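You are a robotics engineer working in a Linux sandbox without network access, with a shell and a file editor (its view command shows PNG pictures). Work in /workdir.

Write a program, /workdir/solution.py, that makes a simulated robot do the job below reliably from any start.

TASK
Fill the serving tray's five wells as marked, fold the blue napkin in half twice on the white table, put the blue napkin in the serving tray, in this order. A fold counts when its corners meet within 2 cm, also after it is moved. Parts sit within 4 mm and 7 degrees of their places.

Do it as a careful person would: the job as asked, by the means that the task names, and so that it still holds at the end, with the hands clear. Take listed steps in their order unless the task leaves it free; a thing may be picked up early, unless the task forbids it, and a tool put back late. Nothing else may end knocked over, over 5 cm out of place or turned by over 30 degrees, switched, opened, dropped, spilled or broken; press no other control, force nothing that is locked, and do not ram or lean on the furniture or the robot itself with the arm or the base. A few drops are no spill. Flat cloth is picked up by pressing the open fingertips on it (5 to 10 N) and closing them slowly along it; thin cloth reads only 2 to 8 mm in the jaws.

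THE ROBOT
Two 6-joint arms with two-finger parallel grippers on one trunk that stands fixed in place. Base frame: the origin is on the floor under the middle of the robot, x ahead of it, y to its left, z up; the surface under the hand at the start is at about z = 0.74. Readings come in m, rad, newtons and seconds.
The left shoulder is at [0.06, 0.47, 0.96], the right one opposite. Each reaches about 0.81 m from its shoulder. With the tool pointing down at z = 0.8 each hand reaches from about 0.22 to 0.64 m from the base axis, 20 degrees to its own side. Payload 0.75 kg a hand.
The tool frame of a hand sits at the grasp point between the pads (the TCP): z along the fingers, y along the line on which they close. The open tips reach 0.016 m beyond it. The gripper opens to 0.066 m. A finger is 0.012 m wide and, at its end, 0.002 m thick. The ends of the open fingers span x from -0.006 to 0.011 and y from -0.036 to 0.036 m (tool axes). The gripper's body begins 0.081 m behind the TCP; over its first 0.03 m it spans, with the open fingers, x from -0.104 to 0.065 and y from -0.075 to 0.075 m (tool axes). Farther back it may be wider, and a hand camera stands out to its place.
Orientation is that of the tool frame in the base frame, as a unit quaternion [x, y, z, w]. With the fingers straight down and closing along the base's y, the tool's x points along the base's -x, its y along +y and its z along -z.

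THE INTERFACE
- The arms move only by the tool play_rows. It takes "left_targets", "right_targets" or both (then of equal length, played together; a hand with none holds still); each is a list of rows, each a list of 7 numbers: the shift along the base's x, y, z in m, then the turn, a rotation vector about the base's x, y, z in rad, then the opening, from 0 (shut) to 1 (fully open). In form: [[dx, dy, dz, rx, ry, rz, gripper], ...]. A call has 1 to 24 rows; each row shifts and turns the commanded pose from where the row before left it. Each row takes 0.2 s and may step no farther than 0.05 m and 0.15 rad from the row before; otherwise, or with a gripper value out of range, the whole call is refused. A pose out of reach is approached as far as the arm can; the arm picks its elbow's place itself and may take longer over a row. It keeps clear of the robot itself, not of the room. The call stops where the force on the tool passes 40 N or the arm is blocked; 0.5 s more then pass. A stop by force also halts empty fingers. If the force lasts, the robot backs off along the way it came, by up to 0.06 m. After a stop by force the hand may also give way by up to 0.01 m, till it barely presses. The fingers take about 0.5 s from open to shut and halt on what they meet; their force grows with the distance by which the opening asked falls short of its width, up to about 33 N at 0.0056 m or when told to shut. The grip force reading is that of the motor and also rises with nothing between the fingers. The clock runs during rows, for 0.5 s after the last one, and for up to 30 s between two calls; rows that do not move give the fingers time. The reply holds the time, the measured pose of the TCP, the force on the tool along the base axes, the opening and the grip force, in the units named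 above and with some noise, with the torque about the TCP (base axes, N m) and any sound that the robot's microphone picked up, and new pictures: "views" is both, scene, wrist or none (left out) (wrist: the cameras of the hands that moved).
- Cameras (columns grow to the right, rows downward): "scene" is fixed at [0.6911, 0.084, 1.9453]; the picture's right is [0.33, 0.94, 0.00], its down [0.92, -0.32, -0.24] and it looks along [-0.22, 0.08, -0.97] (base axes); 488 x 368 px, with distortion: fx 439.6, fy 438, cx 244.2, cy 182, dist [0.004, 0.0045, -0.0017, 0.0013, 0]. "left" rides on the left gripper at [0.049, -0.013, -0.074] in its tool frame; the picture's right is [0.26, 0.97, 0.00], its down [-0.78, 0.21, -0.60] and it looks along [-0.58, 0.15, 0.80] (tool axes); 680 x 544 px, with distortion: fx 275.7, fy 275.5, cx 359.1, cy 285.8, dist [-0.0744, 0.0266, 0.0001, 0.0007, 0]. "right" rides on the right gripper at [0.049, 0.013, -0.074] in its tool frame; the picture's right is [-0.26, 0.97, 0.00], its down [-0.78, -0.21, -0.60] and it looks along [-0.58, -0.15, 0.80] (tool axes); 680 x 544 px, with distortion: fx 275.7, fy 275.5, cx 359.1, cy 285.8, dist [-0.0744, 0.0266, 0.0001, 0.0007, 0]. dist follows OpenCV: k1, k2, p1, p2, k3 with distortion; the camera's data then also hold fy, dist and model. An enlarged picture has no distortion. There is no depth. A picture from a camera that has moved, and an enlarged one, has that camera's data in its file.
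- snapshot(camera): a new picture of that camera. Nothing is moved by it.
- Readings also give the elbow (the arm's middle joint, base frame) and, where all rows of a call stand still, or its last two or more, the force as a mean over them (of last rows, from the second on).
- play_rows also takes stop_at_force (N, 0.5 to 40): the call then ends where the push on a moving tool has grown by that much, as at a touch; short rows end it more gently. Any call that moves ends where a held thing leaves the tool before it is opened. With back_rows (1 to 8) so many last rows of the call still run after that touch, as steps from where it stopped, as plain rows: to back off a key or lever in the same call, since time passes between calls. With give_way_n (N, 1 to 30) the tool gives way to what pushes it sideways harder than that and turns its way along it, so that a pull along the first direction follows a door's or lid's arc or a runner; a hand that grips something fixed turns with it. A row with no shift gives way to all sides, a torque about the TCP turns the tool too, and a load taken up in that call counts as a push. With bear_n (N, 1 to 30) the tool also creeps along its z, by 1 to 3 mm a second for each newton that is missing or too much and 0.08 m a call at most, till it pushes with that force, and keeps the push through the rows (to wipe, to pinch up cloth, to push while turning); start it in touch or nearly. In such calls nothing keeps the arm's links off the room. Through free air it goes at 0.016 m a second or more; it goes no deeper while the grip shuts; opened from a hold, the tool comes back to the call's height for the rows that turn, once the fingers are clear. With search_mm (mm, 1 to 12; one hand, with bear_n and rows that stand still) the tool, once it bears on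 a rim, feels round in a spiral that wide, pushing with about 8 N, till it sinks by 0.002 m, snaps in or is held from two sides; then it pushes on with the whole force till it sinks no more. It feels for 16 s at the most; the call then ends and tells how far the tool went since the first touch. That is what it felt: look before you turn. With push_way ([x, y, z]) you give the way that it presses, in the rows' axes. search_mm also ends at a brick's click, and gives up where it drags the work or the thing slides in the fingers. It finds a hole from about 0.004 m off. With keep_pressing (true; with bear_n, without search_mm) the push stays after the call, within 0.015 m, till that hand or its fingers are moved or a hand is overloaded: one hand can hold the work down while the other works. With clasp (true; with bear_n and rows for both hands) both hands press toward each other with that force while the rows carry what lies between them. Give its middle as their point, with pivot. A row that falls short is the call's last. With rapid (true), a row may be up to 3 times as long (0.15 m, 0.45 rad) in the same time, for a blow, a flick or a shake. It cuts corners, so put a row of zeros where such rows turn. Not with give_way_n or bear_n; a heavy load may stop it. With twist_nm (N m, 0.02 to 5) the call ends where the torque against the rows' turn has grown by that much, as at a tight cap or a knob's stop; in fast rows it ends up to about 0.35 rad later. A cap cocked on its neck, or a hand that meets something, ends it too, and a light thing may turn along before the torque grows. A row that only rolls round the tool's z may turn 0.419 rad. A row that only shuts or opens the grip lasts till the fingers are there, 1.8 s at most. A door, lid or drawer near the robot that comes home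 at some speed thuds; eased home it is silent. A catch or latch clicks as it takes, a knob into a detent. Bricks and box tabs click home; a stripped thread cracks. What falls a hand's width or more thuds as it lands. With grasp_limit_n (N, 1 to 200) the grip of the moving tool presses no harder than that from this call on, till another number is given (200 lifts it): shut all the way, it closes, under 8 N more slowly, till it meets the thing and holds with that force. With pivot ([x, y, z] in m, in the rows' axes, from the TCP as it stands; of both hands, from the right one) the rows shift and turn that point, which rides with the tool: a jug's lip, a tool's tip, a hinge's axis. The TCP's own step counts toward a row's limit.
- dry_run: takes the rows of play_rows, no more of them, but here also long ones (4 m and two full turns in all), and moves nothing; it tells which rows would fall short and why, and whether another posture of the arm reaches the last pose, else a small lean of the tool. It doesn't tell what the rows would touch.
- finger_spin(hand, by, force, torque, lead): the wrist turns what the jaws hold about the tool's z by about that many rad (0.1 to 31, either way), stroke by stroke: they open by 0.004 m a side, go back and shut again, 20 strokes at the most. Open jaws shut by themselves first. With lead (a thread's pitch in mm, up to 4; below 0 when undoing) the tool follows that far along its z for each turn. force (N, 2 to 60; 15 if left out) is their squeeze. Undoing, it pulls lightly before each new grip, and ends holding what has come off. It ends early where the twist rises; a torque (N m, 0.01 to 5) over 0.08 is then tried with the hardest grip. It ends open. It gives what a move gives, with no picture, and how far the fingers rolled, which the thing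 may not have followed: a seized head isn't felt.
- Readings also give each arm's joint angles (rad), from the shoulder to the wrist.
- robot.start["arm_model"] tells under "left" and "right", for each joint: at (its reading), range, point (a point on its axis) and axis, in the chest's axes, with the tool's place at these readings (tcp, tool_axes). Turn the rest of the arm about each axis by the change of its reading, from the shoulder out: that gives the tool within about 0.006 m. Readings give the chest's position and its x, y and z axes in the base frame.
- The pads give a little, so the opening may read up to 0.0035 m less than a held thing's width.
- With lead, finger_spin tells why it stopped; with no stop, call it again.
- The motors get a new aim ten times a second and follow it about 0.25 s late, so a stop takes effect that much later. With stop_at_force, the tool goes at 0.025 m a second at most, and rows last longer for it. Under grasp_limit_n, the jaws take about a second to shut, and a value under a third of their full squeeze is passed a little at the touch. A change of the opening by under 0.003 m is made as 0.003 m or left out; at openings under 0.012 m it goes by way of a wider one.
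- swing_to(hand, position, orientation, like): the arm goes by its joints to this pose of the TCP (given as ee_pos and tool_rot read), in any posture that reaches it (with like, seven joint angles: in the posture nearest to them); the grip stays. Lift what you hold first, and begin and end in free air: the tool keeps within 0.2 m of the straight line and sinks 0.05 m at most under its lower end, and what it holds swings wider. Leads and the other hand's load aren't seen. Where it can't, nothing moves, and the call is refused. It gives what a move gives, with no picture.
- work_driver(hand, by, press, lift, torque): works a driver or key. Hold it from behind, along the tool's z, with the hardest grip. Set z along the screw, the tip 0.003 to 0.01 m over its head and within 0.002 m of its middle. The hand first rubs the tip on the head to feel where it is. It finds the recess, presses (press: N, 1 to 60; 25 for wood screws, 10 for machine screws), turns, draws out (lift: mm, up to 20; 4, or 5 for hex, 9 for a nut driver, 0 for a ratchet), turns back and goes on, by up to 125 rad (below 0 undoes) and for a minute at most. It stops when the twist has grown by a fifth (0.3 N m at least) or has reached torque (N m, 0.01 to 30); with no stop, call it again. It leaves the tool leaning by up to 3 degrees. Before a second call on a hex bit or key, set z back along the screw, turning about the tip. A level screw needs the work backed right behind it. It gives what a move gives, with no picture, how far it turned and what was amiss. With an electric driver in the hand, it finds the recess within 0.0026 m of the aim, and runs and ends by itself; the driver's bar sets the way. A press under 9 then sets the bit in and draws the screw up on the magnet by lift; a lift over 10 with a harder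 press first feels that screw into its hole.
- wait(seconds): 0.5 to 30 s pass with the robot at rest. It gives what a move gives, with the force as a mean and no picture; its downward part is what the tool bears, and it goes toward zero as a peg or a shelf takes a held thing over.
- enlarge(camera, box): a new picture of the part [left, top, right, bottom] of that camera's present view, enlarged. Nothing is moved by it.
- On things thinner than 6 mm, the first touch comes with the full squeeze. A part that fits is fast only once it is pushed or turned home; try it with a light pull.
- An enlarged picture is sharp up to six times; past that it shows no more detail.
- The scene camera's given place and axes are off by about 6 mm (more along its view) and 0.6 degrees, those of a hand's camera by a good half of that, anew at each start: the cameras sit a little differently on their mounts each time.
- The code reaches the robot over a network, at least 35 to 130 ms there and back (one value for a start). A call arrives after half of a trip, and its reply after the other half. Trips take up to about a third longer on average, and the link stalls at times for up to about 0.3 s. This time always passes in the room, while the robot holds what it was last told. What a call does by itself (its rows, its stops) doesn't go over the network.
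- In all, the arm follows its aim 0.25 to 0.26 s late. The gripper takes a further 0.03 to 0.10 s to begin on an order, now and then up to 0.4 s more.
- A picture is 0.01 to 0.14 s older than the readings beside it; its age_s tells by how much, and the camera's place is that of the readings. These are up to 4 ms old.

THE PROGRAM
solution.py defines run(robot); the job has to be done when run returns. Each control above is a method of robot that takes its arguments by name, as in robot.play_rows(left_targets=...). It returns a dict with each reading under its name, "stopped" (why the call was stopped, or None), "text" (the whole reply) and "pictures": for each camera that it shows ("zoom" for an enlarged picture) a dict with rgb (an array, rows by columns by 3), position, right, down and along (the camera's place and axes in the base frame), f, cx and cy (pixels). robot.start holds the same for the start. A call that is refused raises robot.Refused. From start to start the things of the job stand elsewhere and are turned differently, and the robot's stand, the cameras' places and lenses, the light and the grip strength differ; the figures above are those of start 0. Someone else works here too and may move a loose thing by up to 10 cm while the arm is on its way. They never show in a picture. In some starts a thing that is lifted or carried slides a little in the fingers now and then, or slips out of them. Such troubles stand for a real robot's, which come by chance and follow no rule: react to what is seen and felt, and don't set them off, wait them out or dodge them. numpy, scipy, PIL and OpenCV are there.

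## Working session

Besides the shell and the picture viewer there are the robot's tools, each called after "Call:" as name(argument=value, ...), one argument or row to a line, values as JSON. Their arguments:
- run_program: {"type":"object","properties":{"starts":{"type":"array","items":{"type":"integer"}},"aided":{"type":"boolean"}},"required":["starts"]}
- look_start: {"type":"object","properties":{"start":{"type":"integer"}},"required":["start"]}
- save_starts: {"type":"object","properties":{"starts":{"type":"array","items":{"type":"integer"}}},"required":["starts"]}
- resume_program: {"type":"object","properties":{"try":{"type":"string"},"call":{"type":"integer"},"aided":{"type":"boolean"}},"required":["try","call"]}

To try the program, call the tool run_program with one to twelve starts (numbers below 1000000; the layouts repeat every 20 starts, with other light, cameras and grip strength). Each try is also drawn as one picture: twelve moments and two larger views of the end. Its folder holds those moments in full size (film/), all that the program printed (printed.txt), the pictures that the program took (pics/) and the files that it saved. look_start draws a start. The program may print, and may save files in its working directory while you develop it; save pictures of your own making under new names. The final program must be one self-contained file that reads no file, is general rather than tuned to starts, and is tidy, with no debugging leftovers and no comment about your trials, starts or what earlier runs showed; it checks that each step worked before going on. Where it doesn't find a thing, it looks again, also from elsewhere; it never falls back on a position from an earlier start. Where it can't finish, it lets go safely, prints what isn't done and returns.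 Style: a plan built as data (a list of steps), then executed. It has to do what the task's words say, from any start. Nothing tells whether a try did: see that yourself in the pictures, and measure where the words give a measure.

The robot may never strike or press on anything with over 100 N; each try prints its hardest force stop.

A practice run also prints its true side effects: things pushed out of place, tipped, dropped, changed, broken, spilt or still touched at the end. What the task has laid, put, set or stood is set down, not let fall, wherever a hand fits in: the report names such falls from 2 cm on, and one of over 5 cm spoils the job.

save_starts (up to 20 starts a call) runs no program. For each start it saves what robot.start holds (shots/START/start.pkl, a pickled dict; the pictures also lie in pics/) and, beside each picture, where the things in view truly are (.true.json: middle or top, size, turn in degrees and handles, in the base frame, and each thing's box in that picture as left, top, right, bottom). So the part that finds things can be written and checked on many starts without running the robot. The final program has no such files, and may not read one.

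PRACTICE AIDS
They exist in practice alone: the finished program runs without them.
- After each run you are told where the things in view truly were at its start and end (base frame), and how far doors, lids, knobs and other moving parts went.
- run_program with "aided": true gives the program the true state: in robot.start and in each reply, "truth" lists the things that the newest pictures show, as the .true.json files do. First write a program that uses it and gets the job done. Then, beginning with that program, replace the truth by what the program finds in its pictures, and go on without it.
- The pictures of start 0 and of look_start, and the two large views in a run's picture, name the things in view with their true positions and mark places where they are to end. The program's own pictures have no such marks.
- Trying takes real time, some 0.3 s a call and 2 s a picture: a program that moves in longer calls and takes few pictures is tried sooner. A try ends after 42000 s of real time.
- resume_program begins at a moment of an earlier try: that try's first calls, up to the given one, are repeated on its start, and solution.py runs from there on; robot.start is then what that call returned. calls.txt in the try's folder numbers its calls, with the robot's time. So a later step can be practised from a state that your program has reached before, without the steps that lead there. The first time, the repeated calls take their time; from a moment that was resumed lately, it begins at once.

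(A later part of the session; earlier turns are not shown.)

```bash
cd /workdir && cat dev/base.py dev/scoop.py
```

```text
PARK = {"left": pose([0.24, 0.56, 1.0], pointing_down(0.0)), "right": pose([0.24, -0.50, 1.0], pointing_down(0.0))}
DOWN = [0, 0, -1]
def table_points(low=(0.24, -0.34), high=(0.72, 0.24)):
    return grid([low[0], high[0]], [low[1], high[1]], [TABLE_Z])
def park(body, arms, yaw=0.0):
    body.move({a: [a.leaning(raised(a.tool @ pose([0, 0, -0.03]), max(0, 0.90 - a.tool[2, 3])), spare=0.015), pose(PARK[a.name][:3, 3], pointing_down(yaw * (1 if a.name == "right" else -1)))] for a in arms}, step=0.049)
def look(body, tag, height=CLOTH_Z, points=None):
    c = Cloth(body.scene_view(table_points() if points is None else points), height); nap(tag)
    f, sides = c.box(); note("seen", 1e3 * f[:2, 3], np.degrees(heading(f[:3, 0])).round(1), 1e3 * sides, round(c.share, 3), len(c.squares)); return c
class Grip:
    def __init__(s, tool, opening, inward=None, sweep=0.0, tilt=(0, 0), hover=0.012):
        s.tool, s.opening, s.inward, s.sweep, s.tilt, s.hover = tool, opening, np.zeros(3) if inward is None else inward, sweep, np.radians(tilt), hover
    def at(s, share):
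        """pose when the fingers have come this share of their way"""
        angle = s.tilt[0] + share * (s.tilt[1] - s.tilt[0])
        return nudged(s.tool, np.r_[s.inward * s.sweep * share * s.opening / 2, angle * np.cross(s.inward, UP)], apply(s.tool, TIP))
def pinch(body, cloth, grips, force, tilt=0.9, via=None, lift=0.04, rows=11):
    body.move({a: (via or {}).get(a, []) + [a.leaning(raised(g.at(0), 0.08), g.tool[:3, 1], 0.004)] for a, g in grips.items()}, {a: g.opening for a, g in grips.items()}, rest=1, views="wrist")
    for a in grips: a.take_bearings(body.hand_view(a), lambda eye: cloth.edges)
    goals = {}
    for a, g in grips.items():
        t = g.at(0); out = level(a.bearing(t[:3, 3]))
        goals[a] = nudged(t, np.r_[UP * g.hover - (0.0015 + 0.00045 * force) * out, np.radians(tilt) * np.cross(UP, out)], apply(t, TIP))
    body.settle(goals, within=(0.0015, 0.006), tries=3)
    body.grip({a: g.opening for a, g in grips.items()}, rows=10, bear_n=force, push_way=DOWN, views="wrist")
    for a, g in grips.items():
        t = g.at(0); e = gap(t, a.tool); note("pressed", a.name, 1e3 * e[:3], np.degrees(e[3:]))
    ways, widths = {}, {}
    for a, g in grips.items():
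        widths[a] = list(np.linspace(g.opening, 0.013, rows + 1)[1:]) + [0.0] * 4
        ways[a] = [nudged(a.aim, gap(g.at(0), g.at(1 - w / g.opening))) @ pose([0.001 * ((i + 1) % 2), 0, 0]) for i, w in enumerate(widths[a])]
    body.play(ways, widths, bear_n=force, push_way=DOWN, views="wrist")
    for a, g in grips.items():
        e = gap(g.at(1), a.tool); note("closed", a.name, 1e3 * e[:3], np.degrees(e[3:]), "WIDTH", round(a.width * 1e3, 1))
    nap("closed")
    body.move({a: raised(a.tool, lift) for a in grips}, step=0.02, rest=1, views="wrist")
    for a in grips: a.aim = a.reading
    return all(a.width > 0.0012 for a in grips)
def carry(body, spots, origin, end, length, roll, extra=0.03, over=0.0, ratio=1.18, release=0.02, taut=0.0, hook=None, rolling=False, ridge=0.022):
    rel = {a: inverse(origin) @ t for a, t in spots.items()}
    rel = {a: pose(t[:3, 3] + [0, np.sign(t[1, 3]) * taut / 2, 0], t) for a, t in rel.items()}
    def at(frame): return {a: a.leaning(frame @ rel[a], frame[:3, 1] if rolling else None, spare=0.012) for a in spots}
    def go(frames, step, **k):
        poses = [at(f) for f in frames]; body.move({a: [p[a] for p in poses] for a in spots}, step=step, **k)
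    def back(d, h, r=0.0): return end @ pose([-d, 0, h], turn([0, r, 0]))
    run = ratio * length + extra; high = length + 0.02 + over
    top = raised(pose(origin[:3, 3] + [-0.02, 0, 0], origin), high); start = back(run, high, roll / 2)
    go([between(origin, top, 0.5), top] + [between(top, start, k / 4) for k in range(1, 5)], 0.025, rest=2, views="both"); nap("hanging")
    if hook: hook()
    down = [back(run, length + 0.02, roll / 2)] * (over > 0)
    go(down + [back((run + extra) / 2, length / 2 + 0.017, roll * 0.75), back(extra, 0.014, roll), back(0, 0.004, roll)], 0.018, rest=1)
    for a in spots: a.aim = a.reading
    go([back(0, 0.012, roll)], 0.02, rest=1, views="both"); nap("laid")
    for a in spots: a.aim = a.reading
    body.grip({a: release for a in spots})
    go([back(-ridge, 0.018, roll / 2), back(-ridge - 0.008, 0.05), back(-0.02, 0.1)], 0.015, views="wrist")
def run(robot):
    try: trial(robot)
    except Trouble as t: say("TROUBLE", t)
    except Exception:
        import traceback; say("CRASH", traceback.format_exc())
        if LOG is None: raise
def corners(): return np.array(TRUTH["blue napkin"]["own_corners"]) * 1e3
def worst(tag):
    if not TRUTH: return 0
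    c = corners(); w = np.linalg.norm(c[:, None] - c, axis=2).max(); say("WORST", tag, round(w), (c - c.mean(0)).round().astype(int)[:, :2].tolist()); return w
def fold1(body, end, opening=0.047, taut=0.0, yaw1=0.0, away=False, extra=0.03, twist=0.0, bias=0.0, left_opening=0.047, left_shift=0.0):
    L, R = body.left, body.right
    park(body, (L, R), 0.8); c = look(body, "start"); w = Weave(c); map_truth(c)
    pts = {a: apply(w.frame, w.at(bias + side * twist + left_shift * (side > 0), side * (HALF_SIDE - 0.018))) for a, side in ((L, 1), (R, -1))}
    across = heading(pts[R] - pts[L]); spots = {}
    for a, yaw in ((L, across), (R, across + np.pi)):
        t = tip_at(pts[a], pointing_down(yaw)); spots[a] = a.leaning(t, t[:3, 1], 0.012)
    if not pinch(body, c, {a: Grip(t, left_opening if a is L else opening) for a, t in spots.items()}, 4): raise Trouble("FAILED pinch 1")
    carry(body, spots, flat((pts[L] + pts[R]) / 2, across - np.pi / 2 + np.pi * away), flat(np.add(end, (L.shift + R.shift)[:2] / 2), np.pi + yaw1 + np.pi * away), 0.181 - opening / 2, np.radians(15), taut=taut, extra=extra)
    return w

SEEN = [np.eye(3)[:2]]
def corner_of(outline, frame, signs, reach=0.035):
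    local = apply(inverse(frame), outline)[:, :2] * signs
    near = local[np.linalg.norm(local - local[local.sum(1).argmax()], axis=1) < reach]
    return apply(frame, np.r_[near.max(0) * signs, 0])
def map_truth(c):
    if not TRUTH: return
    f = c.box()[0]; seen = np.array([corner_of(c.outline, f, np.array(s), 0.01)[:2] for s in ((-1, 1), (-1, -1), (1, -1), (1, 1))])
    SEEN[0] = cv2.estimateAffinePartial2D(corners()[:, :2] / 1e3, seen, method=cv2.LMEDS)[0]
    note("truth map residual", 1e3 * (seen_corners()[:, :2] - seen).ravel())
def seen_corners():
    c = corners() / 1e3; return np.c_[np.c_[c[:, :2], np.ones(4)] @ SEEN[0].T, c[:, 2]]
HAND_BOXES = np.array([[[-0.026, -0.076, -0.098], [0.026, 0.076, -0.068]], [[-0.106, -0.023, -0.135], [-0.03, 0.023, -0.092]], [[0.02, -0.03, -0.088], [0.066, 0.03, -0.062]],
                       [[-0.03, -0.03, -0.23], [0.03, 0.03, -0.098]], [[-0.027, -0.06, -0.068], [0.027, 0.06, -0.04]]])
HAND_POINTS = np.concatenate([grid(*np.linspace(low, high, 5).T) for low, high in HAND_BOXES])
def clearance(one, other):
    p = apply(inverse(one) @ other, HAND_POINTS)[:, None]
    return np.linalg.norm(np.maximum(np.maximum(HAND_BOXES[:, 0] - p, p - HAND_BOXES[:, 1]), 0), axis=2).min()
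def keep(name, view):
    pickle.dump({k: (v.astype(np.uint8) if k == "rgb" else v) for k, v in view.__dict__.items() if k != "_blurred"}, open(f"{name}.pkl", "wb"))
def caught(grip_arm, which):
    tip = apply(grip_arm.tool, TIP); c = seen_corners()[which]
    note("corners from the tip", (1e3 * (c - tip)).round().astype(int).tolist(), "width", round(1e3 * grip_arm.width, 1))
    return bool((c[:, 2] > tip[2] - 0.028).all() and (np.linalg.norm(c - tip, axis=1) < 0.05).all())
def approach(body, nears, goals):
    """comes to the goals without turning back, making up for the lag seen on the way"""
    body.move(nears, step=0.02, rest=1)
    ways = {}
    for a, goal in goals.items():
        lag = gap(a.reading, a.aim); note("lag", a.name, 1e3 * lag[:3], np.degrees(lag[3:]))
        ways[a] = straight(a.aim, nudged(a.reading_for(goal), lag), 0.012); ways[a] += ways[a][-1:]
    body.play(ways, views="wrist")
    for a, goal in goals.items(): e = gap(goal, a.tool); note("arrived", a.name, 1e3 * e[:3], np.degrees(e[3:]))
def dustpan(arm, tip, way, lean, opening):
    """rear fingertip at tip; the fingers lean so that they point along the heading way"""
    ahead = level(way); tilt = turn(np.cross(ahead, UP) * lean)
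    return tip_at(tip + tilt @ ahead * opening / 2, tilt @ pointing_down(way - np.pi / 2))
def rear_tip(arm, tool=None, width=None):
    tool = arm.tool if tool is None else tool
    return apply(tool, TIP + [0, -(arm.width if width is None else width) / 2, 0])
def border(outline, point, outward, width=0.008):
    """the outline's outermost place on the line through point along outward"""
    offsets = outline - point; near = abs(offsets @ np.cross(UP, outward)) < width; reach = offsets[near] @ outward
    return point + outward * np.median(reach[reach > reach.max() - 0.006])
def end_frame(outline, along, length=0.11):
    """frame at the far corner of the end that along points to: y along, x across"""
    for _ in range(2):
        part = outline[outline @ along > (outline @ along).max() - length]
        box = cv2.boxPoints(cv2.minAreaRect(part[:, :2].astype(np.float32))); along = level(heading(along) + wrap(4 * (heading(box[1] - box[0]) - heading(along))) / 4)
    return along
def state(tag, arm, goal, axes):
    say("AT", tag, "tip off", 1e3 * axes @ (rear_tip(arm) - goal), "corners", (1e3 * (seen_corners() - rear_tip(arm) * [1, 1, 0] - UP * TABLE_Z) @ axes.T).round().astype(int).tolist(), "top", TRUTH["blue napkin"]["top_z"], "w", round(1e3 * arm.width, 1))
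def glide(body, arm, tools, step, opening=None, force=None):
    coarse = [arm.aim] + body.route(arm, tools, step); angles = np.array([arm.angles_for(t) for t in coarse]); way = []
    for a, b, change in zip(coarse, coarse[1:], abs(np.diff(angles, axis=0)).max(1)):
        count = int(min(5, change // 0.22 + 1)); way += [between(a, b, (i + 1) / count) for i in range(count)]
    way += way[-1:]
    if force: way[-1] = way[-1] @ pose([0.001, 0, 0])
    body.play({arm: way}, None if opening is None else {arm: opening}, views="wrist", **(dict(bear_n=force, push_way=DOWN) if force else {}))
class Hold:
    """a flat grip on the napkin's end: spot is the cloth's point at the fingertips, as it lay"""
    def __init__(s, arm, spot, across, inward, angle):
        s.arm, s.spot, s.across, s.inward = arm, spot, across, inward
        s.flat = dustpan(arm, spot, heading(across) + arm.hand * angle, np.pi / 2, 0)
    def at(s, point, flip, inward=None):
        """the tool with its tips at the point and the held edge turned up by flip"""
        yaw = 0 if inward is None else heading(inward) - heading(s.inward)
        return tip_at(point, turn(UP * yaw) @ turn(np.cross(UP, s.inward) * np.radians(flip)) @ s.flat[:3, :3])
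def scoop(body, arm, c, v, via):
    frame, sides = c.box(); across, inward = frame[:3, 0], frame[:3, 1] * arm.hand; axes = np.array([across, inward, UP]); lean, w = np.radians(v["lean"]), v["opening"]
    middle = frame[:3, 3]; nose = border(c.outline, middle, -across); side = border(c.outline, nose + 0.02 * across, -inward)
    nose = border(c.outline, side + inward * v["entry"], -across)
    far = (c.outline[(c.outline - side) @ inward < 0.05] - nose) @ across; width = far.max(); note("nose", 1e3 * nose, "side", 1e3 * side, "width", 1e3 * width)
    def way(angle): return heading(across) + arm.hand * np.radians(angle)
    first = way(v["first"]); ahead = level(way(v["first"] / 2)); start = nose - 0.014 * ahead
    body.move({arm: via}, {arm: w}); body.swing(arm, dustpan(arm, nose + 0.03 * across + UP * 0.11, way(v["first"] + 14 * (arm.hand < 0)), lean, w), -1)
    body.move({arm: dustpan(arm, nose + 0.02 * across + UP * 0.07, way(v["first"] + 8 * (arm.hand < 0)), lean, w)}, rest=1, views="wrist")
    arm.take_bearings(body.hand_view(arm), lambda eye: c.edges)
    for h, back in ((0.028, 0.008), (0.010, 0.0)):
        glide(body, arm, [dustpan(arm, start - back * ahead + UP * h, first, lean, w)], 0.02); state("hover", arm, start, axes); arm.aim = arm.reading
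    body.grip({arm: w}, rows=7, bear_n=v["force"], push_way=DOWN, views="wrist"); state("down", arm, start, axes)
    floor = rear_tip(arm)[2]
    def low(p, lift=0.0): return p * [1, 1, 0] + UP * (floor + lift)
    under = nose + v["under"] * ahead
    glide(body, arm, [dustpan(arm, low(under, v["dip"]), first, lean, w)], v["step"]); state("in", arm, under, axes)
    def along(a): return border(c.outline, nose + a * across, -inward, 0.012) + inward * (v["depth"] + v["hidden"] * a / 0.18)
    turned = way(v["plough"])
    glide(body, arm, [dustpan(arm, low(under + s * (along(0.045) - under), v["dip"] + s * v["rise"]), first + s * (turned - first), lean, w) for s in np.linspace(0, 1, 11)[1:]], 0.01); state("turned", arm, along(0.045), axes)
    stops = np.linspace(0.045, width - v["from"], 5)[1:]
    glide(body, arm, [dustpan(arm, low(along(a), v["dip"] + v["rise"]), turned, lean, w) for a in stops], v["slide"]); state("slid", arm, along(stops[-1]), axes)
    grip = v["grip"]
    while grip > v["plough"] and arm.span(dustpan(arm, low(along(stops[-1]), 0.008), way(grip), np.radians(47), 0)) > LONGEST_SPAN - 0.006: grip -= 5
    if grip != v["plough"]:
        note("grip", grip); glide(body, arm, [dustpan(arm, low(along(stops[-1]), v["dip"] + v["rise"]), turned + s * (way(grip) - turned), lean, w) for s in np.linspace(0, 1, 1 + abs(grip - v["plough"]) // 4)[1:]], 0.01); turned = way(grip)
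        state("round", arm, along(stops[-1]), axes)
    arm.aim = arm.reading
    spot = rear_tip(arm); widths = list(np.linspace(w, 0.013, 5)[1:]) + [0.0] * 3; shares = [0.3, 0.55, 0.8, 1, 1, 1, 1]
    tools = [dustpan(arm, spot + UP * max(0.002, floor + 0.009 - spot[2]) * s, turned, lean + s * (np.radians(47) - lean), x) for s, x in zip(shares, widths)]
    body.play({arm: [arm.reading_for(t) @ pose([0.001 * (i % 2), 0, 0]) for i, t in enumerate(tools)]}, {arm: widths}, views="wrist"); state("shut", arm, spot, axes)
    return Hold(arm, rear_tip(arm) * [1, 1, 0] + UP * TABLE_Z, across, inward, np.radians(grip))
def lift(body, hold, which):
    arm = hold.arm; bearing = arm.bearing(hold.spot); now = heading(arm.tool[:3, 2])
    slack, lean, back = (0.3, 52, 0.0) if arm.hand > 0 else (0.05, 63, 0.012)
    glide(body, arm, [dustpan(arm, hold.spot + UP * 0.048 - back * level(bearing), bearing + np.clip(wrap(now - bearing), -slack, slack), np.radians(lean), 0)], 0.02); good = held(arm, which)
    up = arm.leaning(dustpan(arm, hold.spot + UP * 0.10 - 0.01 * hold.inward - back * level(bearing), bearing, np.radians(20), 0), spare=0.015)
    if not body.bend(arm, up, 1, views="wrist"): raise Trouble("wrist not back")
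    return good and held(arm, which)
def let_go(body, arm, outward, opening=0.046):
    widths = [0.014, 0.025, 0.036, opening]
    body.play({arm: [nudged(arm.aim, np.r_[outward * (x / 2 + 0.003), 0, 0, 0]) for x in widths]}, {arm: widths}, views="wrist"); nap("opened")
    body.move({arm: [arm.leaning(raised(arm.tool, h), spare=0.004) for h in (0.03, 0.08)]}, step=0.02, views="wrist")
def spread(tag, along):
    c = seen_corners() * 1e3; w = np.linalg.norm(c[:, None] - c, axis=2).max(); axes = np.array([along, np.cross(along, UP), UP])
    say("SPREAD", tag, round(w), ((c - c.mean(0) * [1, 1, 0] - [0, 0, 740]) @ axes.T).round().astype(int).tolist()); return w
def held(arm, which):
    c = seen_corners()[which]; say("HELD", (1e3 * (apply(inverse(arm.tool), c) - TIP)).round().astype(int).tolist(), "w", round(1e3 * arm.width, 1))
    return arm.width > 0.0008 and (np.linalg.norm(c - rear_tip(arm), axis=1) < 0.11).all() and (c[:, 2] > TABLE_Z + 0.01).all()
def fold2(body, v):
    R = body.right
    for attempt in range(2):
        park(body, (body.left, R) if attempt == 0 else (R,), 0.0); c = look(body, "fold1", TABLE_Z + 0.0035, table_points((0.26, -0.32), (0.6, 0.18))); before = seen_corners(); strip = c; spread("fold1", c.box()[0][:3, 1])
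        hold = scoop(body, R, c, v, [pose([0.38, -0.26, 0.92], pointing_down(-0.8))]); spot, across, along = hold.spot, hold.across, hold.inward
        offset = before[[1, 2]].mean(0) - spot; e, d = offset @ across, -offset @ along; note("corner across, depth", 1e3 * e, 1e3 * d)
        def at(s, h, flip): return R.leaning(hold.at(spot + along * s + UP * h, flip, along), spare=0.018)
        if lift(body, hold, [1, 2]): break
        body.move({R: [at(-0.03, 0.06, 80), at(-0.05, 0.012, 70)]}, step=0.02); let_go(body, R, -along); v = {**v, **v["retry"]}
    else: raise Trouble("no flat grip")
    body.move({R: [at(-0.02, 0.16, 75), at(-0.03, 0.205, 80)]}, step=0.025, rest=1, views="wrist"); held(R, [1, 2])
    body.move({R: [at(0.03, 0.185, 85), at(0.07, 0.155, 90)]}, step=0.025, rest=1, views="both")
    c = look(body, "drawn", TABLE_Z + 0.0035, table_points((0.26, -0.32), (0.6, 0.18))); along = end_frame(c.outline, along); across = np.cross(along, UP); note("heading", np.degrees(heading(along)))
    def goal(): return (seen_corners()[[0, 3]].mean(0) - (e + v["aside"]) * across - (d + v["extra"]) * along) * [1, 1, 0] + UP * TABLE_Z
    spot = goal(); note("goal", 1e3 * spot)
    body.move({R: [at(-0.075, 0.12, 90), at(-0.03, 0.065, (90 + v["last"]) / 2), at(-0.012, 0.035, v["last"])]}, step=0.018, rest=1, views="both"); spread("low", along); R.aim = R.reading; spot = goal()
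    body.move({R: at(0, 0.009, v["last"])}, step=0.01, rest=2, views="both"); R.aim = R.reading; state("laid", R, spot, np.array([across, along, UP])); spread("laid", along)
    let_go(body, R, along); park(body, (R,), 0.0)
    c = look(body, "fold2", TABLE_Z + 0.012, table_points((0.26, -0.32), (0.6, 0.1))); spread("fold2", along); return strip, c
def transport(body, c, v):
    L = body.left
    for attempt in range(2):
        hold = scoop(body, L, c, v, [pose([0.38, 0.08, 0.94], pointing_down(-2.4))]); spot, inward = hold.spot, hold.inward; spread("shut", -inward)
        def at(s, h, flip, side=0.0): return L.leaning(hold.at(spot + (inward + side * np.cross(UP, inward)) * s + UP * h, flip, inward), spare=0.008)
        if lift(body, hold, [0, 1, 2, 3]): break
        body.move({L: [at(-0.02, 0.06, 80), at(-0.04, 0.012, 70)]}, step=0.02); let_go(body, L, -inward); park(body, (L,), 0.0); v = {**v, **v["retry"]}
        c = look(body, "again", TABLE_Z + 0.006, table_points((0.26, -0.32), (0.6, 0.1))); spread("again", -inward)
    else: raise Trouble("no flat grip on four")
    body.move({L: [at(0.0, 0.2, 80), at(0.0, 0.27, 90)]}, step=0.03, rest=1, views="both"); held(L, [0, 1, 2, 3])
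    spot, inward = np.array([0.345, 0.09, TABLE_Z]) + L.shift * [1, 1, 0], level(np.radians(-25)); k = -v["skew"]
    body.move({L: at(0.19, 0.26, 90, k)}, step=0.03, rest=1, views="both"); body.scene_view(table_points((0.3, -0.2), (0.6, 0.2)))
    body.move({L: [at(0.18, 0.2, 90, k), at(0.1, 0.1, 80, k), at(0.025, 0.024, 70, k), at(0, 0.012, 70)]}, step=0.018, rest=1, views="both"); L.aim = L.reading; spread("laid", -inward)
    let_go(body, L, -inward); park(body, (L,), 0.0)
    look(body, "moved", TABLE_Z + 0.006, table_points((0.26, -0.2), (0.6, 0.2))); spread("moved", -inward)
```

```bash
cd /workdir && cat dev/ear.py dev/optb.py dev/e12.py dev/e11.py dev/t19.py dev/fake.py src/z_dev.py
```

```text
def find_ear(strip, stack):
    """The frame of the turned-back corner: at its tip, x along its folded edge toward the closed corner; and how well it matches."""
    frame, sides = strip.box()
    corner = apply(frame, [-sides[0] / 2, -sides[1] / 2, 0])
    corner = border(strip.outline, border(strip.outline, corner + 0.04 * frame[:3, 1], -frame[:3, 0]) + 0.02 * frame[:3, 0], -frame[:3, 1]) - 0.02 * frame[:3, 0]
    own = grid(np.arange(0.006, 0.13, 0.004), np.arange(0.004, 0.1, 0.004))
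    own = own[own[:, 1] < 0.095 - 0.7 * own[:, 0]]
    pattern = sample(strip.blue, strip.plan.cells(corner + own @ frame[:3, [1, 0]].T))
    pattern = unit(pattern - pattern.mean())
    frame, sides = stack.box()
    root = apply(frame, [-sides[0] / 2, -sides[1] / 2 + 0.008, 0])
    options = grid(np.radians(np.arange(45, 84, 1.0)), np.arange(0.162, 0.205, 0.003), np.radians(np.arange(-16, 16.1, 2)))
    ways = heading(frame[:3, 1]) - options[:, 0]
    tips = root[:2] + options[:, 1:2] * np.c_[np.cos(ways), np.sin(ways)]
    back = -np.c_[np.cos(ways + options[:, 2]), np.sin(ways + options[:, 2])]
    points = tips[:, None] + own[:, :1] * back[:, None] + own[:, 1:] * (back[:, ::-1] * [1, -1])[:, None]
    seen = np.concatenate([sample(stack.blue, stack.plan.cells(part)) for part in np.array_split(points, 8)])
    scores = unit(seen - seen.mean(1, keepdims=True)) @ pattern
    best = scores.argmax(); note("ear", np.degrees(options[best, [0, 2]]), 1e3 * options[best, 1], round(scores[best], 2), round(scores[np.linalg.norm(tips - tips[best], axis=1) > 0.025].max(), 2))
    return flat(tips[best], heading(back[best])), root, scores[best]

def fix_ear(body, strip, stack, v):
    R = body.right; frame, sides = stack.box(); across, along = frame[:3, 0], frame[:3, 1]
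    ear, root, score = find_ear(strip, stack); inward = -ear[:3, 1]; w = v["ear_opening"]; yaw = heading(-ear[:3, 0])
    nose = apply(ear, [0.022, 0, 0]); first = nose + inward * (w / 2 - v["ear_out"]); last = nose + inward * v["ear_end"]
    def tool(point, yaw):
        t = tip_at(point, pointing_down(yaw)); return R.leaning(t, t[:3, 1], 0.012)
    body.move({R: [pose([0.38, -0.28, 0.92], pointing_down(0.2)), tool(first + UP * 0.09, yaw)]}, {R: w}, rest=1, views="wrist")
    R.take_bearings(body.hand_view(R), lambda eye: stack.edges)
    z = v["ear_z"]
    for attempt in range(2):
        approach(body, {R: [tool(first + UP * 0.05, yaw), tool(first + UP * 0.032, yaw)]}, {R: tool(first + UP * z, yaw)}); R.aim = R.reading
        widths = list(np.linspace(w, 0.013, 6)[1:]) + [0.0] * 3
        body.play({R: [nudged(R.aim, np.r_[(last - first) * (1 - x / w), 0, 0, 0]) @ pose([0.001 * (i % 2), 0, 0]) for i, x in enumerate(widths)]}, {R: widths}, views="wrist")
        note("ear shut", 1e3 * (apply(R.tool, TIP) - last) @ np.array([-ear[:3, 0], inward, UP]).T, round(1e3 * R.width, 1)); spread("ear shut", along)
        body.move({R: tool(last + UP * 0.04 + 0.004 * inward, yaw)}, step=0.015, rest=1, views="both"); note("ear up", round(1e3 * R.width, 1))
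        if R.width > 0.001: break
        body.grip({R: w}); z -= 0.004
    else: raise Trouble("ear not caught")
    near = border(stack.outline, root + 0.15 * along + 0.03 * across, -across); side = border(stack.outline, near + 0.02 * across, along)
    goal = side - 0.024 * along + (v["ear_in"] - 0.02) * across; apex = root + 0.008 * across + 0.004 * along
    ends = [(heading(p - apex), np.linalg.norm(p - apex)) for p in (last, goal)]; note("ear arc", np.degrees([e[0] for e in ends]), 1e3 * np.array([e[1] for e in ends]))
    def arc(s, h):
        angle, radius = np.array(ends[0]) + s * np.subtract(ends[1], ends[0])
        return tool(apex + level(angle) * np.sqrt(radius ** 2 - (h - 0.02) ** 2) + UP * h, yaw + s * (heading(along) - yaw))
    H = v["ear_high"]
    body.move({R: [arc(0.15, 0.6 * H + 0.02), arc(0.33, H), arc(0.5, H)]}, step=0.02, views="both")
    body.move({R: [arc(0.67, 0.95 * H), arc(0.85, 0.5 * H + 0.018), arc(0.96, 0.026), arc(1, 0.02)]}, step=0.015, rest=1, views="both"); R.aim = R.reading
    note("ear laid", 1e3 * (apply(R.tool, TIP) - goal) @ np.array([along, across, UP]).T); spread("ear laid", along)
    let_go(body, R, -across, 0.036); park(body, (R,), 0.0)
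    c = look(body, "square", TABLE_Z + 0.008, table_points((0.26, -0.32), (0.6, 0.1))); spread("square", along); return c
def pan(tip, way, lean, opening):
    return dustpan(None, tip, way, np.radians(lean), opening)

def first_fold(body, v):
    """hangs the napkin by the middles of its side edges and lays it down doubled; the left hand ends with its lower finger under it"""
    L, R = body.left, body.right
    park(body, (L, R), 0.8); c = look(body, "start"); w = Weave(c); map_truth(c)
    pts = {L: apply(w.frame, w.at(0, HALF_SIDE - v["inset"])), R: apply(w.frame, w.at(0, 0.018 - HALF_SIDE))}
    across = heading(pts[R] - pts[L]); spots = {}
    for a, yaw in ((L, across), (R, across + np.pi)):
        t = tip_at(pts[a], pointing_down(yaw, np.radians(v["beta"]) * (a is L))); spots[a] = a.leaning(t, t[:3, 1], 0.012)
    if not pinch(body, c, {a: Grip(t, 0.047) for a, t in spots.items()}, 4): raise Trouble("FAILED pinch 1")
    origin = flat((pts[L] + pts[R]) / 2, across - np.pi / 2); half = np.linalg.norm(pts[L] - pts[R]) / 2
    end = flat(np.add((v["x"], v["y"] - half), (L.shift + R.shift)[:2] / 2), np.pi)
    length, roll, extra = 0.1575, np.radians(15), 0.03
    rel = {a: inverse(origin) @ t for a, t in spots.items()}
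    def at(frame): return {a: a.leaning(frame @ rel[a], None, spare=0.012) for a in spots}
    def back(d, h, r=0.0): return end @ pose([-d, 0, h], turn([0, r, 0]))
    run = 1.18 * length + extra; high = length + 0.02
    top = raised(pose(origin[:3, 3] + [-0.02, 0, 0], origin), high); start = back(run, high, roll / 2)
    poses = [at(f) for f in [between(origin, top, 0.5), top] + [between(top, start, k / 4) for k in range(1, 5)]]
    body.move({a: [p[a] for p in poses] for a in spots}, step=0.025, rest=2); nap("hanging")
    frames = [start]
    for f in (back((run + extra) / 2, length / 2 + 0.017, roll * 0.75), back(extra, 0.014, roll)): frames += straight(frames[-1], f, 0.018)
    tail = straight(frames[-1], back(0, 0.004, roll), 0.018); frames = frames[1:]
    first = np.radians(v["first"]); tips = [apply(at(f)[L], TIP) for f in frames + tail]
    pans = [L.reading_for(pan(t, first, 44, 0), -1) for t in tips[len(frames) - 1:]]
    errors = apply(L.aim, TIP) - apply(at(start)[L], TIP), apply(pans[0], TIP) - tips[len(frames) - 1]
    shares = np.linspace(0, 1, len(frames) + 1)[1:]
    way = L.through_straight_wrist(L.aim, pans[0], -1, [t + errors[0] + s * (errors[1] - errors[0]) for t, s in zip(tips, shares)])
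    note("wrist", np.degrees(L.angles), "->", np.degrees(L.angles_for(pans[0], -1)))
    body.play({L: way + pans[1:] + pans[-1:], R: [R.reading_for(at(f)[R]) for f in frames + tail + tail[-1:]]}, views="both"); note("wrist", np.degrees(L.angles)); nap("laid")
    if L.angles[4] > 0: raise Trouble("wrist did not bend over")
    R.aim = R.reading; L.aim = L.reading
    def release():
        body.move({R: at(back(0, 0.012, roll))[R]}, step=0.02, rest=1); R.aim = R.reading; body.grip({R: 0.02})
        body.move({R: [at(f)[R] for f in (back(-0.022, 0.018, roll / 2), back(-0.03, 0.05), back(-0.02, 0.1))] + [pose([0.30, -0.40, 0.98], pointing_down(0.8))]}, step=0.025)
    if v["pin"] != "hold": release()
    return w, release

def slide(body, v, release):
    L, R = body.left, body.right; w, lean, first = v["opening"], v["lean"], np.radians(v["first"])
    c = look(body, "fold1", TABLE_Z + 0.0035, table_points((0.26, -0.36), (0.6, 0.14))); frame, sides = c.box(); across, inward = frame[:3, 0], -frame[:3, 1]; axes = np.array([across, inward, UP]); spread("fold1", inward)
    start = rear_tip(L); state("laid", L, start, axes)
    side = border(c.outline, frame[:3, 3] + 0.045 * across, -inward, 0.02); far = ((c.outline[(c.outline - side) @ inward < 0.05] - side) @ across).max()
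    goal = side + (far - v["from"]) * across + v["depth"] * inward; note("side", 1e3 * side, "goal from start", 1e3 * axes @ (goal - start))
    if v["pin"] == "press":
        spot = side + 0.19 * inward + 0.0 * across; t = tip_at(spot, pointing_down(np.pi / 2 + heading(across))); t = R.leaning(t, t[:3, 1], 0.012)
        body.move({R: [R.leaning(raised(t, 0.08)), raised(t, 0.016)]}, {R: 0.05}); R.aim = R.reading
        body.grip({R: 0.05}, rows=8, bear_n=3, push_way=DOWN, keep_pressing=True)
    ahead = level(first); low = start * [1, 1, 0] + UP * (TABLE_Z + 0.006) + v["advance"] * ahead
    widths = np.linspace(0.0, w, 6)[1:]
    tools = [pan(start + (low - start) * x / w, first, 44 + (lean - 44) * (x / w) ** 2, x) for x in widths]
    body.play({L: [L.reading_for(t) for t in tools + tools[-1:]]}, {L: [0.0] + list(np.maximum(widths, 0.013))}, views="wrist"); state("open", L, low, axes); L.aim = L.reading
    body.grip({L: w}, rows=6, bear_n=2, push_way=DOWN, views="wrist"); state("down", L, low, axes)
    here = rear_tip(L); floor = here[2]; plough = heading(across) - np.radians(v["plough"])
    def low(p): return p * [1, 1, 0] + UP * (floor + v["rise"])
    turned = here + 0.3 * (goal - here) + 0.7 * inward * ((goal - here) @ inward) * 0.5
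    glide(body, L, [pan(low(here + s * (turned - here)), first + s * (plough - first), lean, w) for s in np.linspace(0, 1, 6)[1:]], v["slide"]); state("turned", L, turned, axes)
    glide(body, L, [pan(low(turned + s * (goal - turned)), plough, lean, w) for s in (0.5, 1)], v["slide"]); state("slid", L, goal, axes)
    L.aim = L.reading
    spot = rear_tip(L); widths = list(np.linspace(w, 0.013, 5)[1:]) + [0.0] * 3; shares = [0.3, 0.55, 0.8, 1, 1, 1, 1]
    tools = [pan(spot + UP * max(0.002, floor + 0.009 - spot[2]) * s, plough, lean + s * (47 - lean), x) for s, x in zip(shares, widths)]
    body.play({L: [L.reading_for(t) @ pose([0.001 * (i % 2), 0, 0]) for i, t in enumerate(tools)]}, {L: widths}, views="wrist"); state("shut", L, spot, axes)
    if v["pin"] == "hold": release()
    if v["pin"] == "press": body.move({R: [R.leaning(raised(R.tool, 0.09)), pose([0.30, -0.40, 0.98], pointing_down(0.8))]})
    return c, Hold(L, rear_tip(L) * [1, 1, 0] + UP * TABLE_Z, across, inward, np.radians(v["plough"]))

def flip(body, hold, v):
    L = body.left; spot, across, along = hold.spot, hold.across, hold.inward; before = seen_corners(); spread("shut", along)
    offset = before[[0, 3]].mean(0) - spot; e, d = offset @ across, -offset @ along; note("corner across, depth", 1e3 * e, 1e3 * d)
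    def at(s, h, flip): return L.leaning(hold.at(spot + along * s + UP * h, flip, along), spare=0.012)
    if not lift(body, hold, [0, 3]): raise Trouble("no flat grip")
    first = spot; spot = np.array([v["flip_x"], v["flip_y"], TABLE_Z]) + L.shift * [1, 1, 0]; mid = (first + spot) / 2
    body.move({L: [L.leaning(hold.at(mid + UP * 0.16, 75, along), spare=0.012), at(0, 0.205, 80)]}, step=0.025, rest=1, views="wrist"); held(L, [0, 3])
    body.move({L: [at(0.06, 0.185, 85), at(0.10, 0.155, 90)]}, step=0.025, rest=1, views="both")
    c = look(body, "drawn", TABLE_Z + 0.0035, table_points((0.24, -0.16), (0.6, 0.22))); along = end_frame(c.outline, along); across = np.cross(UP, along); note("heading", np.degrees(heading(along)))
    def goal(): return (seen_corners()[[1, 2]].mean(0) - (e + v["aside"]) * across - (d + v["extra"]) * along) * [1, 1, 0] + UP * TABLE_Z
    spot = goal(); note("goal", 1e3 * spot)
    body.move({L: [at(-0.075, 0.12, 90), at(-0.03, 0.065, 90), at(-0.012, 0.035, 90)]}, step=0.018, rest=1, views="both"); spread("low", along); L.aim = L.reading; spot = goal()
    body.move({L: at(0, 0.009, 90)}, step=0.01, rest=2, views="both"); L.aim = L.reading; state("laid", L, spot, np.array([across, along, UP])); spread("laid", along); note("lean", np.degrees(np.arccos(-L.tool[2, 2])))
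    widths = [0.014, 0.025, 0.036, 0.046]; outward = unit(L.tool[:3, 1] * np.sign(L.tool[:3, 1] @ along) * [1, 1, 0])
    body.play({L: [nudged(L.aim, np.r_[outward * (x / 2 * v["follow"] + 0.003) + UP * x / 2 * abs(L.tool[2, 1]), 0, 0, 0]) for x in widths]}, {L: widths}, views="wrist"); nap("opened")
    body.move({L: [L.leaning(raised(L.tool, h), spare=0.004) for h in (0.03, 0.08)]}, step=0.02, views="wrist"); park(body, (L,), 0.0)
    c = look(body, "fold2", TABLE_Z + 0.012, table_points((0.24, -0.14), (0.6, 0.22))); spread("fold2", along); return c
def trial(robot):
    s = start_number(); body = Body(Spy(robot)); L, R = body.left, body.right
    park(body, (L, R), 0.8)
    for first, beta, y in ((-35, 20, 0.045), (-35, 0, 0.07), (-45, 20, 0.07), (-25, 10, 0.045)):
        t = L.leaning(tip_at(np.array([0.57, y, 0.74 + 0.177 + 0.03]), turn([0, -0.13, 0]) @ pointing_down(-np.pi / 2, np.radians(beta))), spare=0.012)
        body.move({L: t}, {L: 0.0}, rest=1)
        end = L.reading_for(pan(np.array([0.385, y, 0.784]), np.radians(first), 44, 0), -1); a, b = apply(L.aim, TIP), apply(end, TIP)
        way = L.through_straight_wrist(L.aim, end, -1, [a + s * (b - a) for s in np.linspace(0, 1, 15)[1:]]); q0 = L.angles; t0 = time.time()
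        body.play({L: way + way[-1:]})
        say("BEND", first, beta, y, np.degrees(q0), "->", np.degrees(L.angles), "wanted", np.degrees(L.angles_for(end, -1)), 1e3 * gap(L.reading, end)[:3])
        up = L.leaning(pan(np.array([0.42, y, 0.88]), L.bearing(np.array([0.42, y, 0.88])), 20, 0), spare=0.015)
        if L.angles[4] < 0: body.bend(L, up, 1)
        else: body.swing(L, up, 1)
STARTS = [0, 1, 2, 3, 4, 5, 8, 9, 10, 11, 15, 19]
def trial(robot):
    s = start_number(); body = Body(Spy(robot)); k = STARTS.index(s)
    v = {"lean": 57, "opening": 0.055, "force": 3, "step": 0.0035, "slide": 0.008, "hidden": 0.002, "from": 0.045, "extra": -0.009, "aside": 0.003,
         "entry": (0.013, 0.018)[k % 2], "first": 30, "under": 0.018, "plough": (45, 55)[k // 3 % 2], "grip": (55, 55, 70, 70)[k // 3], "depth": (0.014, 0.018)[k % 2], "dip": (0.0, 0.001)[k // 2 % 2], "rise": (0.006, 0.009)[k // 6], "last": 90,
         "left_opening": 0.032 if k % 4 == 3 else 0.062,
         "ear_z": (0.010, 0.013, 0.016)[k % 3], "ear_opening": 0.044, **({"ear_out": 0.012, "ear_end": 0.010}, {"ear_out": 0.008, "ear_end": 0.0})[k // 3 % 2], "ear_high": (0.055, 0.08)[k % 2], "ear_in": 0.012}
    v["retry"] = {"force": 5, "depth": 0.02, "under": 0.024, "entry": 0.02, "dip": -0.001}
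    say("VARIANT", v)
    fold1(body, (0.364, -0.06), left_opening=v["left_opening"], left_shift=0.0075)
    strip, c = fold2(body, v)
    try: c = fix_ear(body, strip, c, v)
    except Trouble as t:
        say("TROUBLE", t); park(body, (body.right,), 0.0); c = look(body, "square", TABLE_Z + 0.008, table_points((0.26, -0.32), (0.6, 0.1)))
    transport(body, c, {**v, "hidden": 0.0, "opening": 0.062, "from": 0.05, "plough": (60, 65)[k // 6], "depth": v["depth"] + 0.007, "dip": v["dip"] + 0.002, "grip": (90, 70)[k // 3 % 2], "skew": (0.0, 0.45)[k // 2 % 2]})
import sys; sys.path.insert(0,'dev')
import numpy as np, offl, fake, util
S=offl.load('dev/base.py','dev/scoop.py','dev/ear.py','dev/optb.py','dev/e12.py'); S.start_number=lambda:0; S.trace=lambda *a:None
S.trial(fake.Fake(S,0))
"""kinematic stand-in for the robot: checks code paths, reach and clearances"""
import sys, numpy as np, offl, util, cv2
class Fake:
    class Refused(Exception): pass
    def __init__(s, S, n, zooms=()):
        s.S = S; s.start = offl.start(n); s.arms = {h: S.Arm(h, s.start) for h in S.HANDS}; s.cmd = {h: a.reading for h, a in s.arms.items()}; s.w = {h: 0.066 for h in S.HANDS}; s.t = 0; s.zooms = list(zooms); s.n = 0; s.wr = {h: 1 for h in S.HANDS}; s.q = {}
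    def reply(s, pictures={}):
        r = dict(t=s.t, text="", stopped=None, pictures=pictures)
        for h, a in s.arms.items():
            q = s.q[h] = a.angles_for(s.cmd[h], s.wr[h]); r.update({h + "_ee_pos": s.cmd[h][:3, 3], h + "_tool_rot": s.S.Rotation.from_matrix(s.cmd[h][:3, :3]).as_quat(), h + "_joint angles": np.insert(q, 2, 0), h + "_width": max(s.w[h], 0.002), h + "_contact_force": [0, 0, 0], h + "_wrist_torque": [0, 0, 0]})
        return r
    def play_rows(s, views=None, bear_n=None, **k):
        S = s.S; s.n += 1; warn = {}
        n = max(len(k.get(h + "_targets", [])) for h in S.HANDS); assert 1 <= n <= 24
        for i in range(n):
            for h, a in s.arms.items():
                if h + "_targets" not in k: continue
                row = np.array(k[h + "_targets"][i]); assert np.linalg.norm(row[:3]) <= 0.05 and np.linalg.norm(row[3:6]) <= 0.15
                s.cmd[h] = t = S.nudged(s.cmd[h], row[:6]); s.w[h] = row[6] * 0.066
                tips = S.apply(t, S.TIP + np.array([[0, -0.5, 0], [0, 0.5, 0]]) * s.w[h])
                if bear_n: s.cmd[h] = t = S.raised(t, max(-0.004, 0.741 - tips[:, 2].min()))
                p = S.apply(t, S.HAND_POINTS[:500]); s.wr[h] = min((1, -1), key=lambda x: abs(a.angles_for(t, x) - s.q.get(h, a.angles)).max()); q = a.angles_for(t, s.wr[h]); jump = abs(q - s.q.get(h, q)).max(); s.q[h] = q
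                for name, bad in (("span", a.span(t) - S.LONGEST_SPAN), ("joints", max((a.limits[:, 0] + 0.08 - q).max(), (q - a.limits[:, 1] + 0.08).max())), ("plate", np.minimum(0.192 - p[:, 0], 0.84 - p[:, 2]).max()), ("table", 0.745 - p[:, 2].min()), ("jump", jump - 0.6), ("singular", 0.15 - abs(q[4]))):
                    if bad > 0: warn[h, name] = max(warn.get((h, name), 0), round(bad, 3))
            c = S.clearance(s.cmd["left"], s.cmd["right"])
            if c < 0.045: warn["hands"] = min(warn.get("hands", 1), round(c, 3))
        s.t += 0.5 + 0.2 * n
        if warn: print("WARN call", s.n, warn)
        return s.reply({h: s.start["pictures"][h] for h in S.HANDS})
    def swing_to(s, hand, position, orientation, like):
        s.n += 1; s.t += 2; s.cmd[hand] = s.S.pose(position, s.S.Rotation.from_quat(orientation).as_matrix()); s.wr[hand] = np.sign(like[5]); return s.reply()
    def snapshot(s, camera): s.n += 1; return s.reply({camera: s.start["pictures"][camera]})
    def enlarge(s, camera, box):
        s.n += 1; z = s.zooms.pop(0) if len(s.zooms) > 1 else s.zooms[0]; z, shift = z if isinstance(z, tuple) else (z, (0, 0))
        p = util.loadpic(z); p["position"] = p["position"] + [*shift, 0]; return s.reply({"zoom": p})


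# ---- development aids
import time, os, pickle
np.set_printoptions(precision=1, suppress=True, linewidth=200)
T0 = time.time()
CALLS = [0]
TRUTH = {}
LOG = open("log.txt", "w") if "runs" in os.getcwd() else None
def say(*a): print(*a, file=LOG, flush=True)
def note(*a): say("   ", *a)
def trace(body, reply, plans):
    odd = [l for l in reply["text"].split("\n") if not l.startswith(("left_", "right_", "chest", "t:")) and "joints allow" not in l]
    o = f'[{CALLS[0]}] t={reply["t"]:.1f} ({time.time()-T0:.0f})'
    for arm in plans: o += f' | {arm.name[0]} {1e3*arm.tool[:3,3]} F{arm.force} T{100*arm.torque} w{1e3*arm.width:.1f}'
    say(o, *odd, reply["stopped"] or "")
class Spy:
    def __init__(s, robot):
        s._r = robot; s.start = robot.start; s.Refused = robot.Refused; s.log = [("start", {}, robot.start)]; s._see(robot.start)
    def _see(s, r):
        seen = set()
        for t in r.get("truth") or []:
            if t["name"] not in seen: TRUTH[t["name"]] = t; seen.add(t["name"])
    def __getattr__(s, name):
        def call(**k):
            r = getattr(s._r, name)(**k); CALLS[0] += 1; s._see(r)
            if LOG: pickle.dump((name, k, {a: b for a, b in r.items() if a != "pictures"}), open("calls.pkl", "ab"))
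            return r
        return call
def nap(tag=""):
    t = TRUTH.get("blue napkin")
    if t is None: return
    c = np.array(t["own_corners"]); d = lambda i, j: round(1e3 * np.linalg.norm(c[i] - c[j]))
    say("    NAPKIN", tag, (1e3 * c).round().astype(int).tolist(), t["top_z"], t["lies_open"], "d03 d12 d01 d23 d02 d13", d(0, 3), d(1, 2), d(0, 1), d(2, 3), d(0, 2), d(1, 3)); return c
def start_number():
    import re
    return int(re.search(r"start(\d+)", os.getcwd()).group(1))
```

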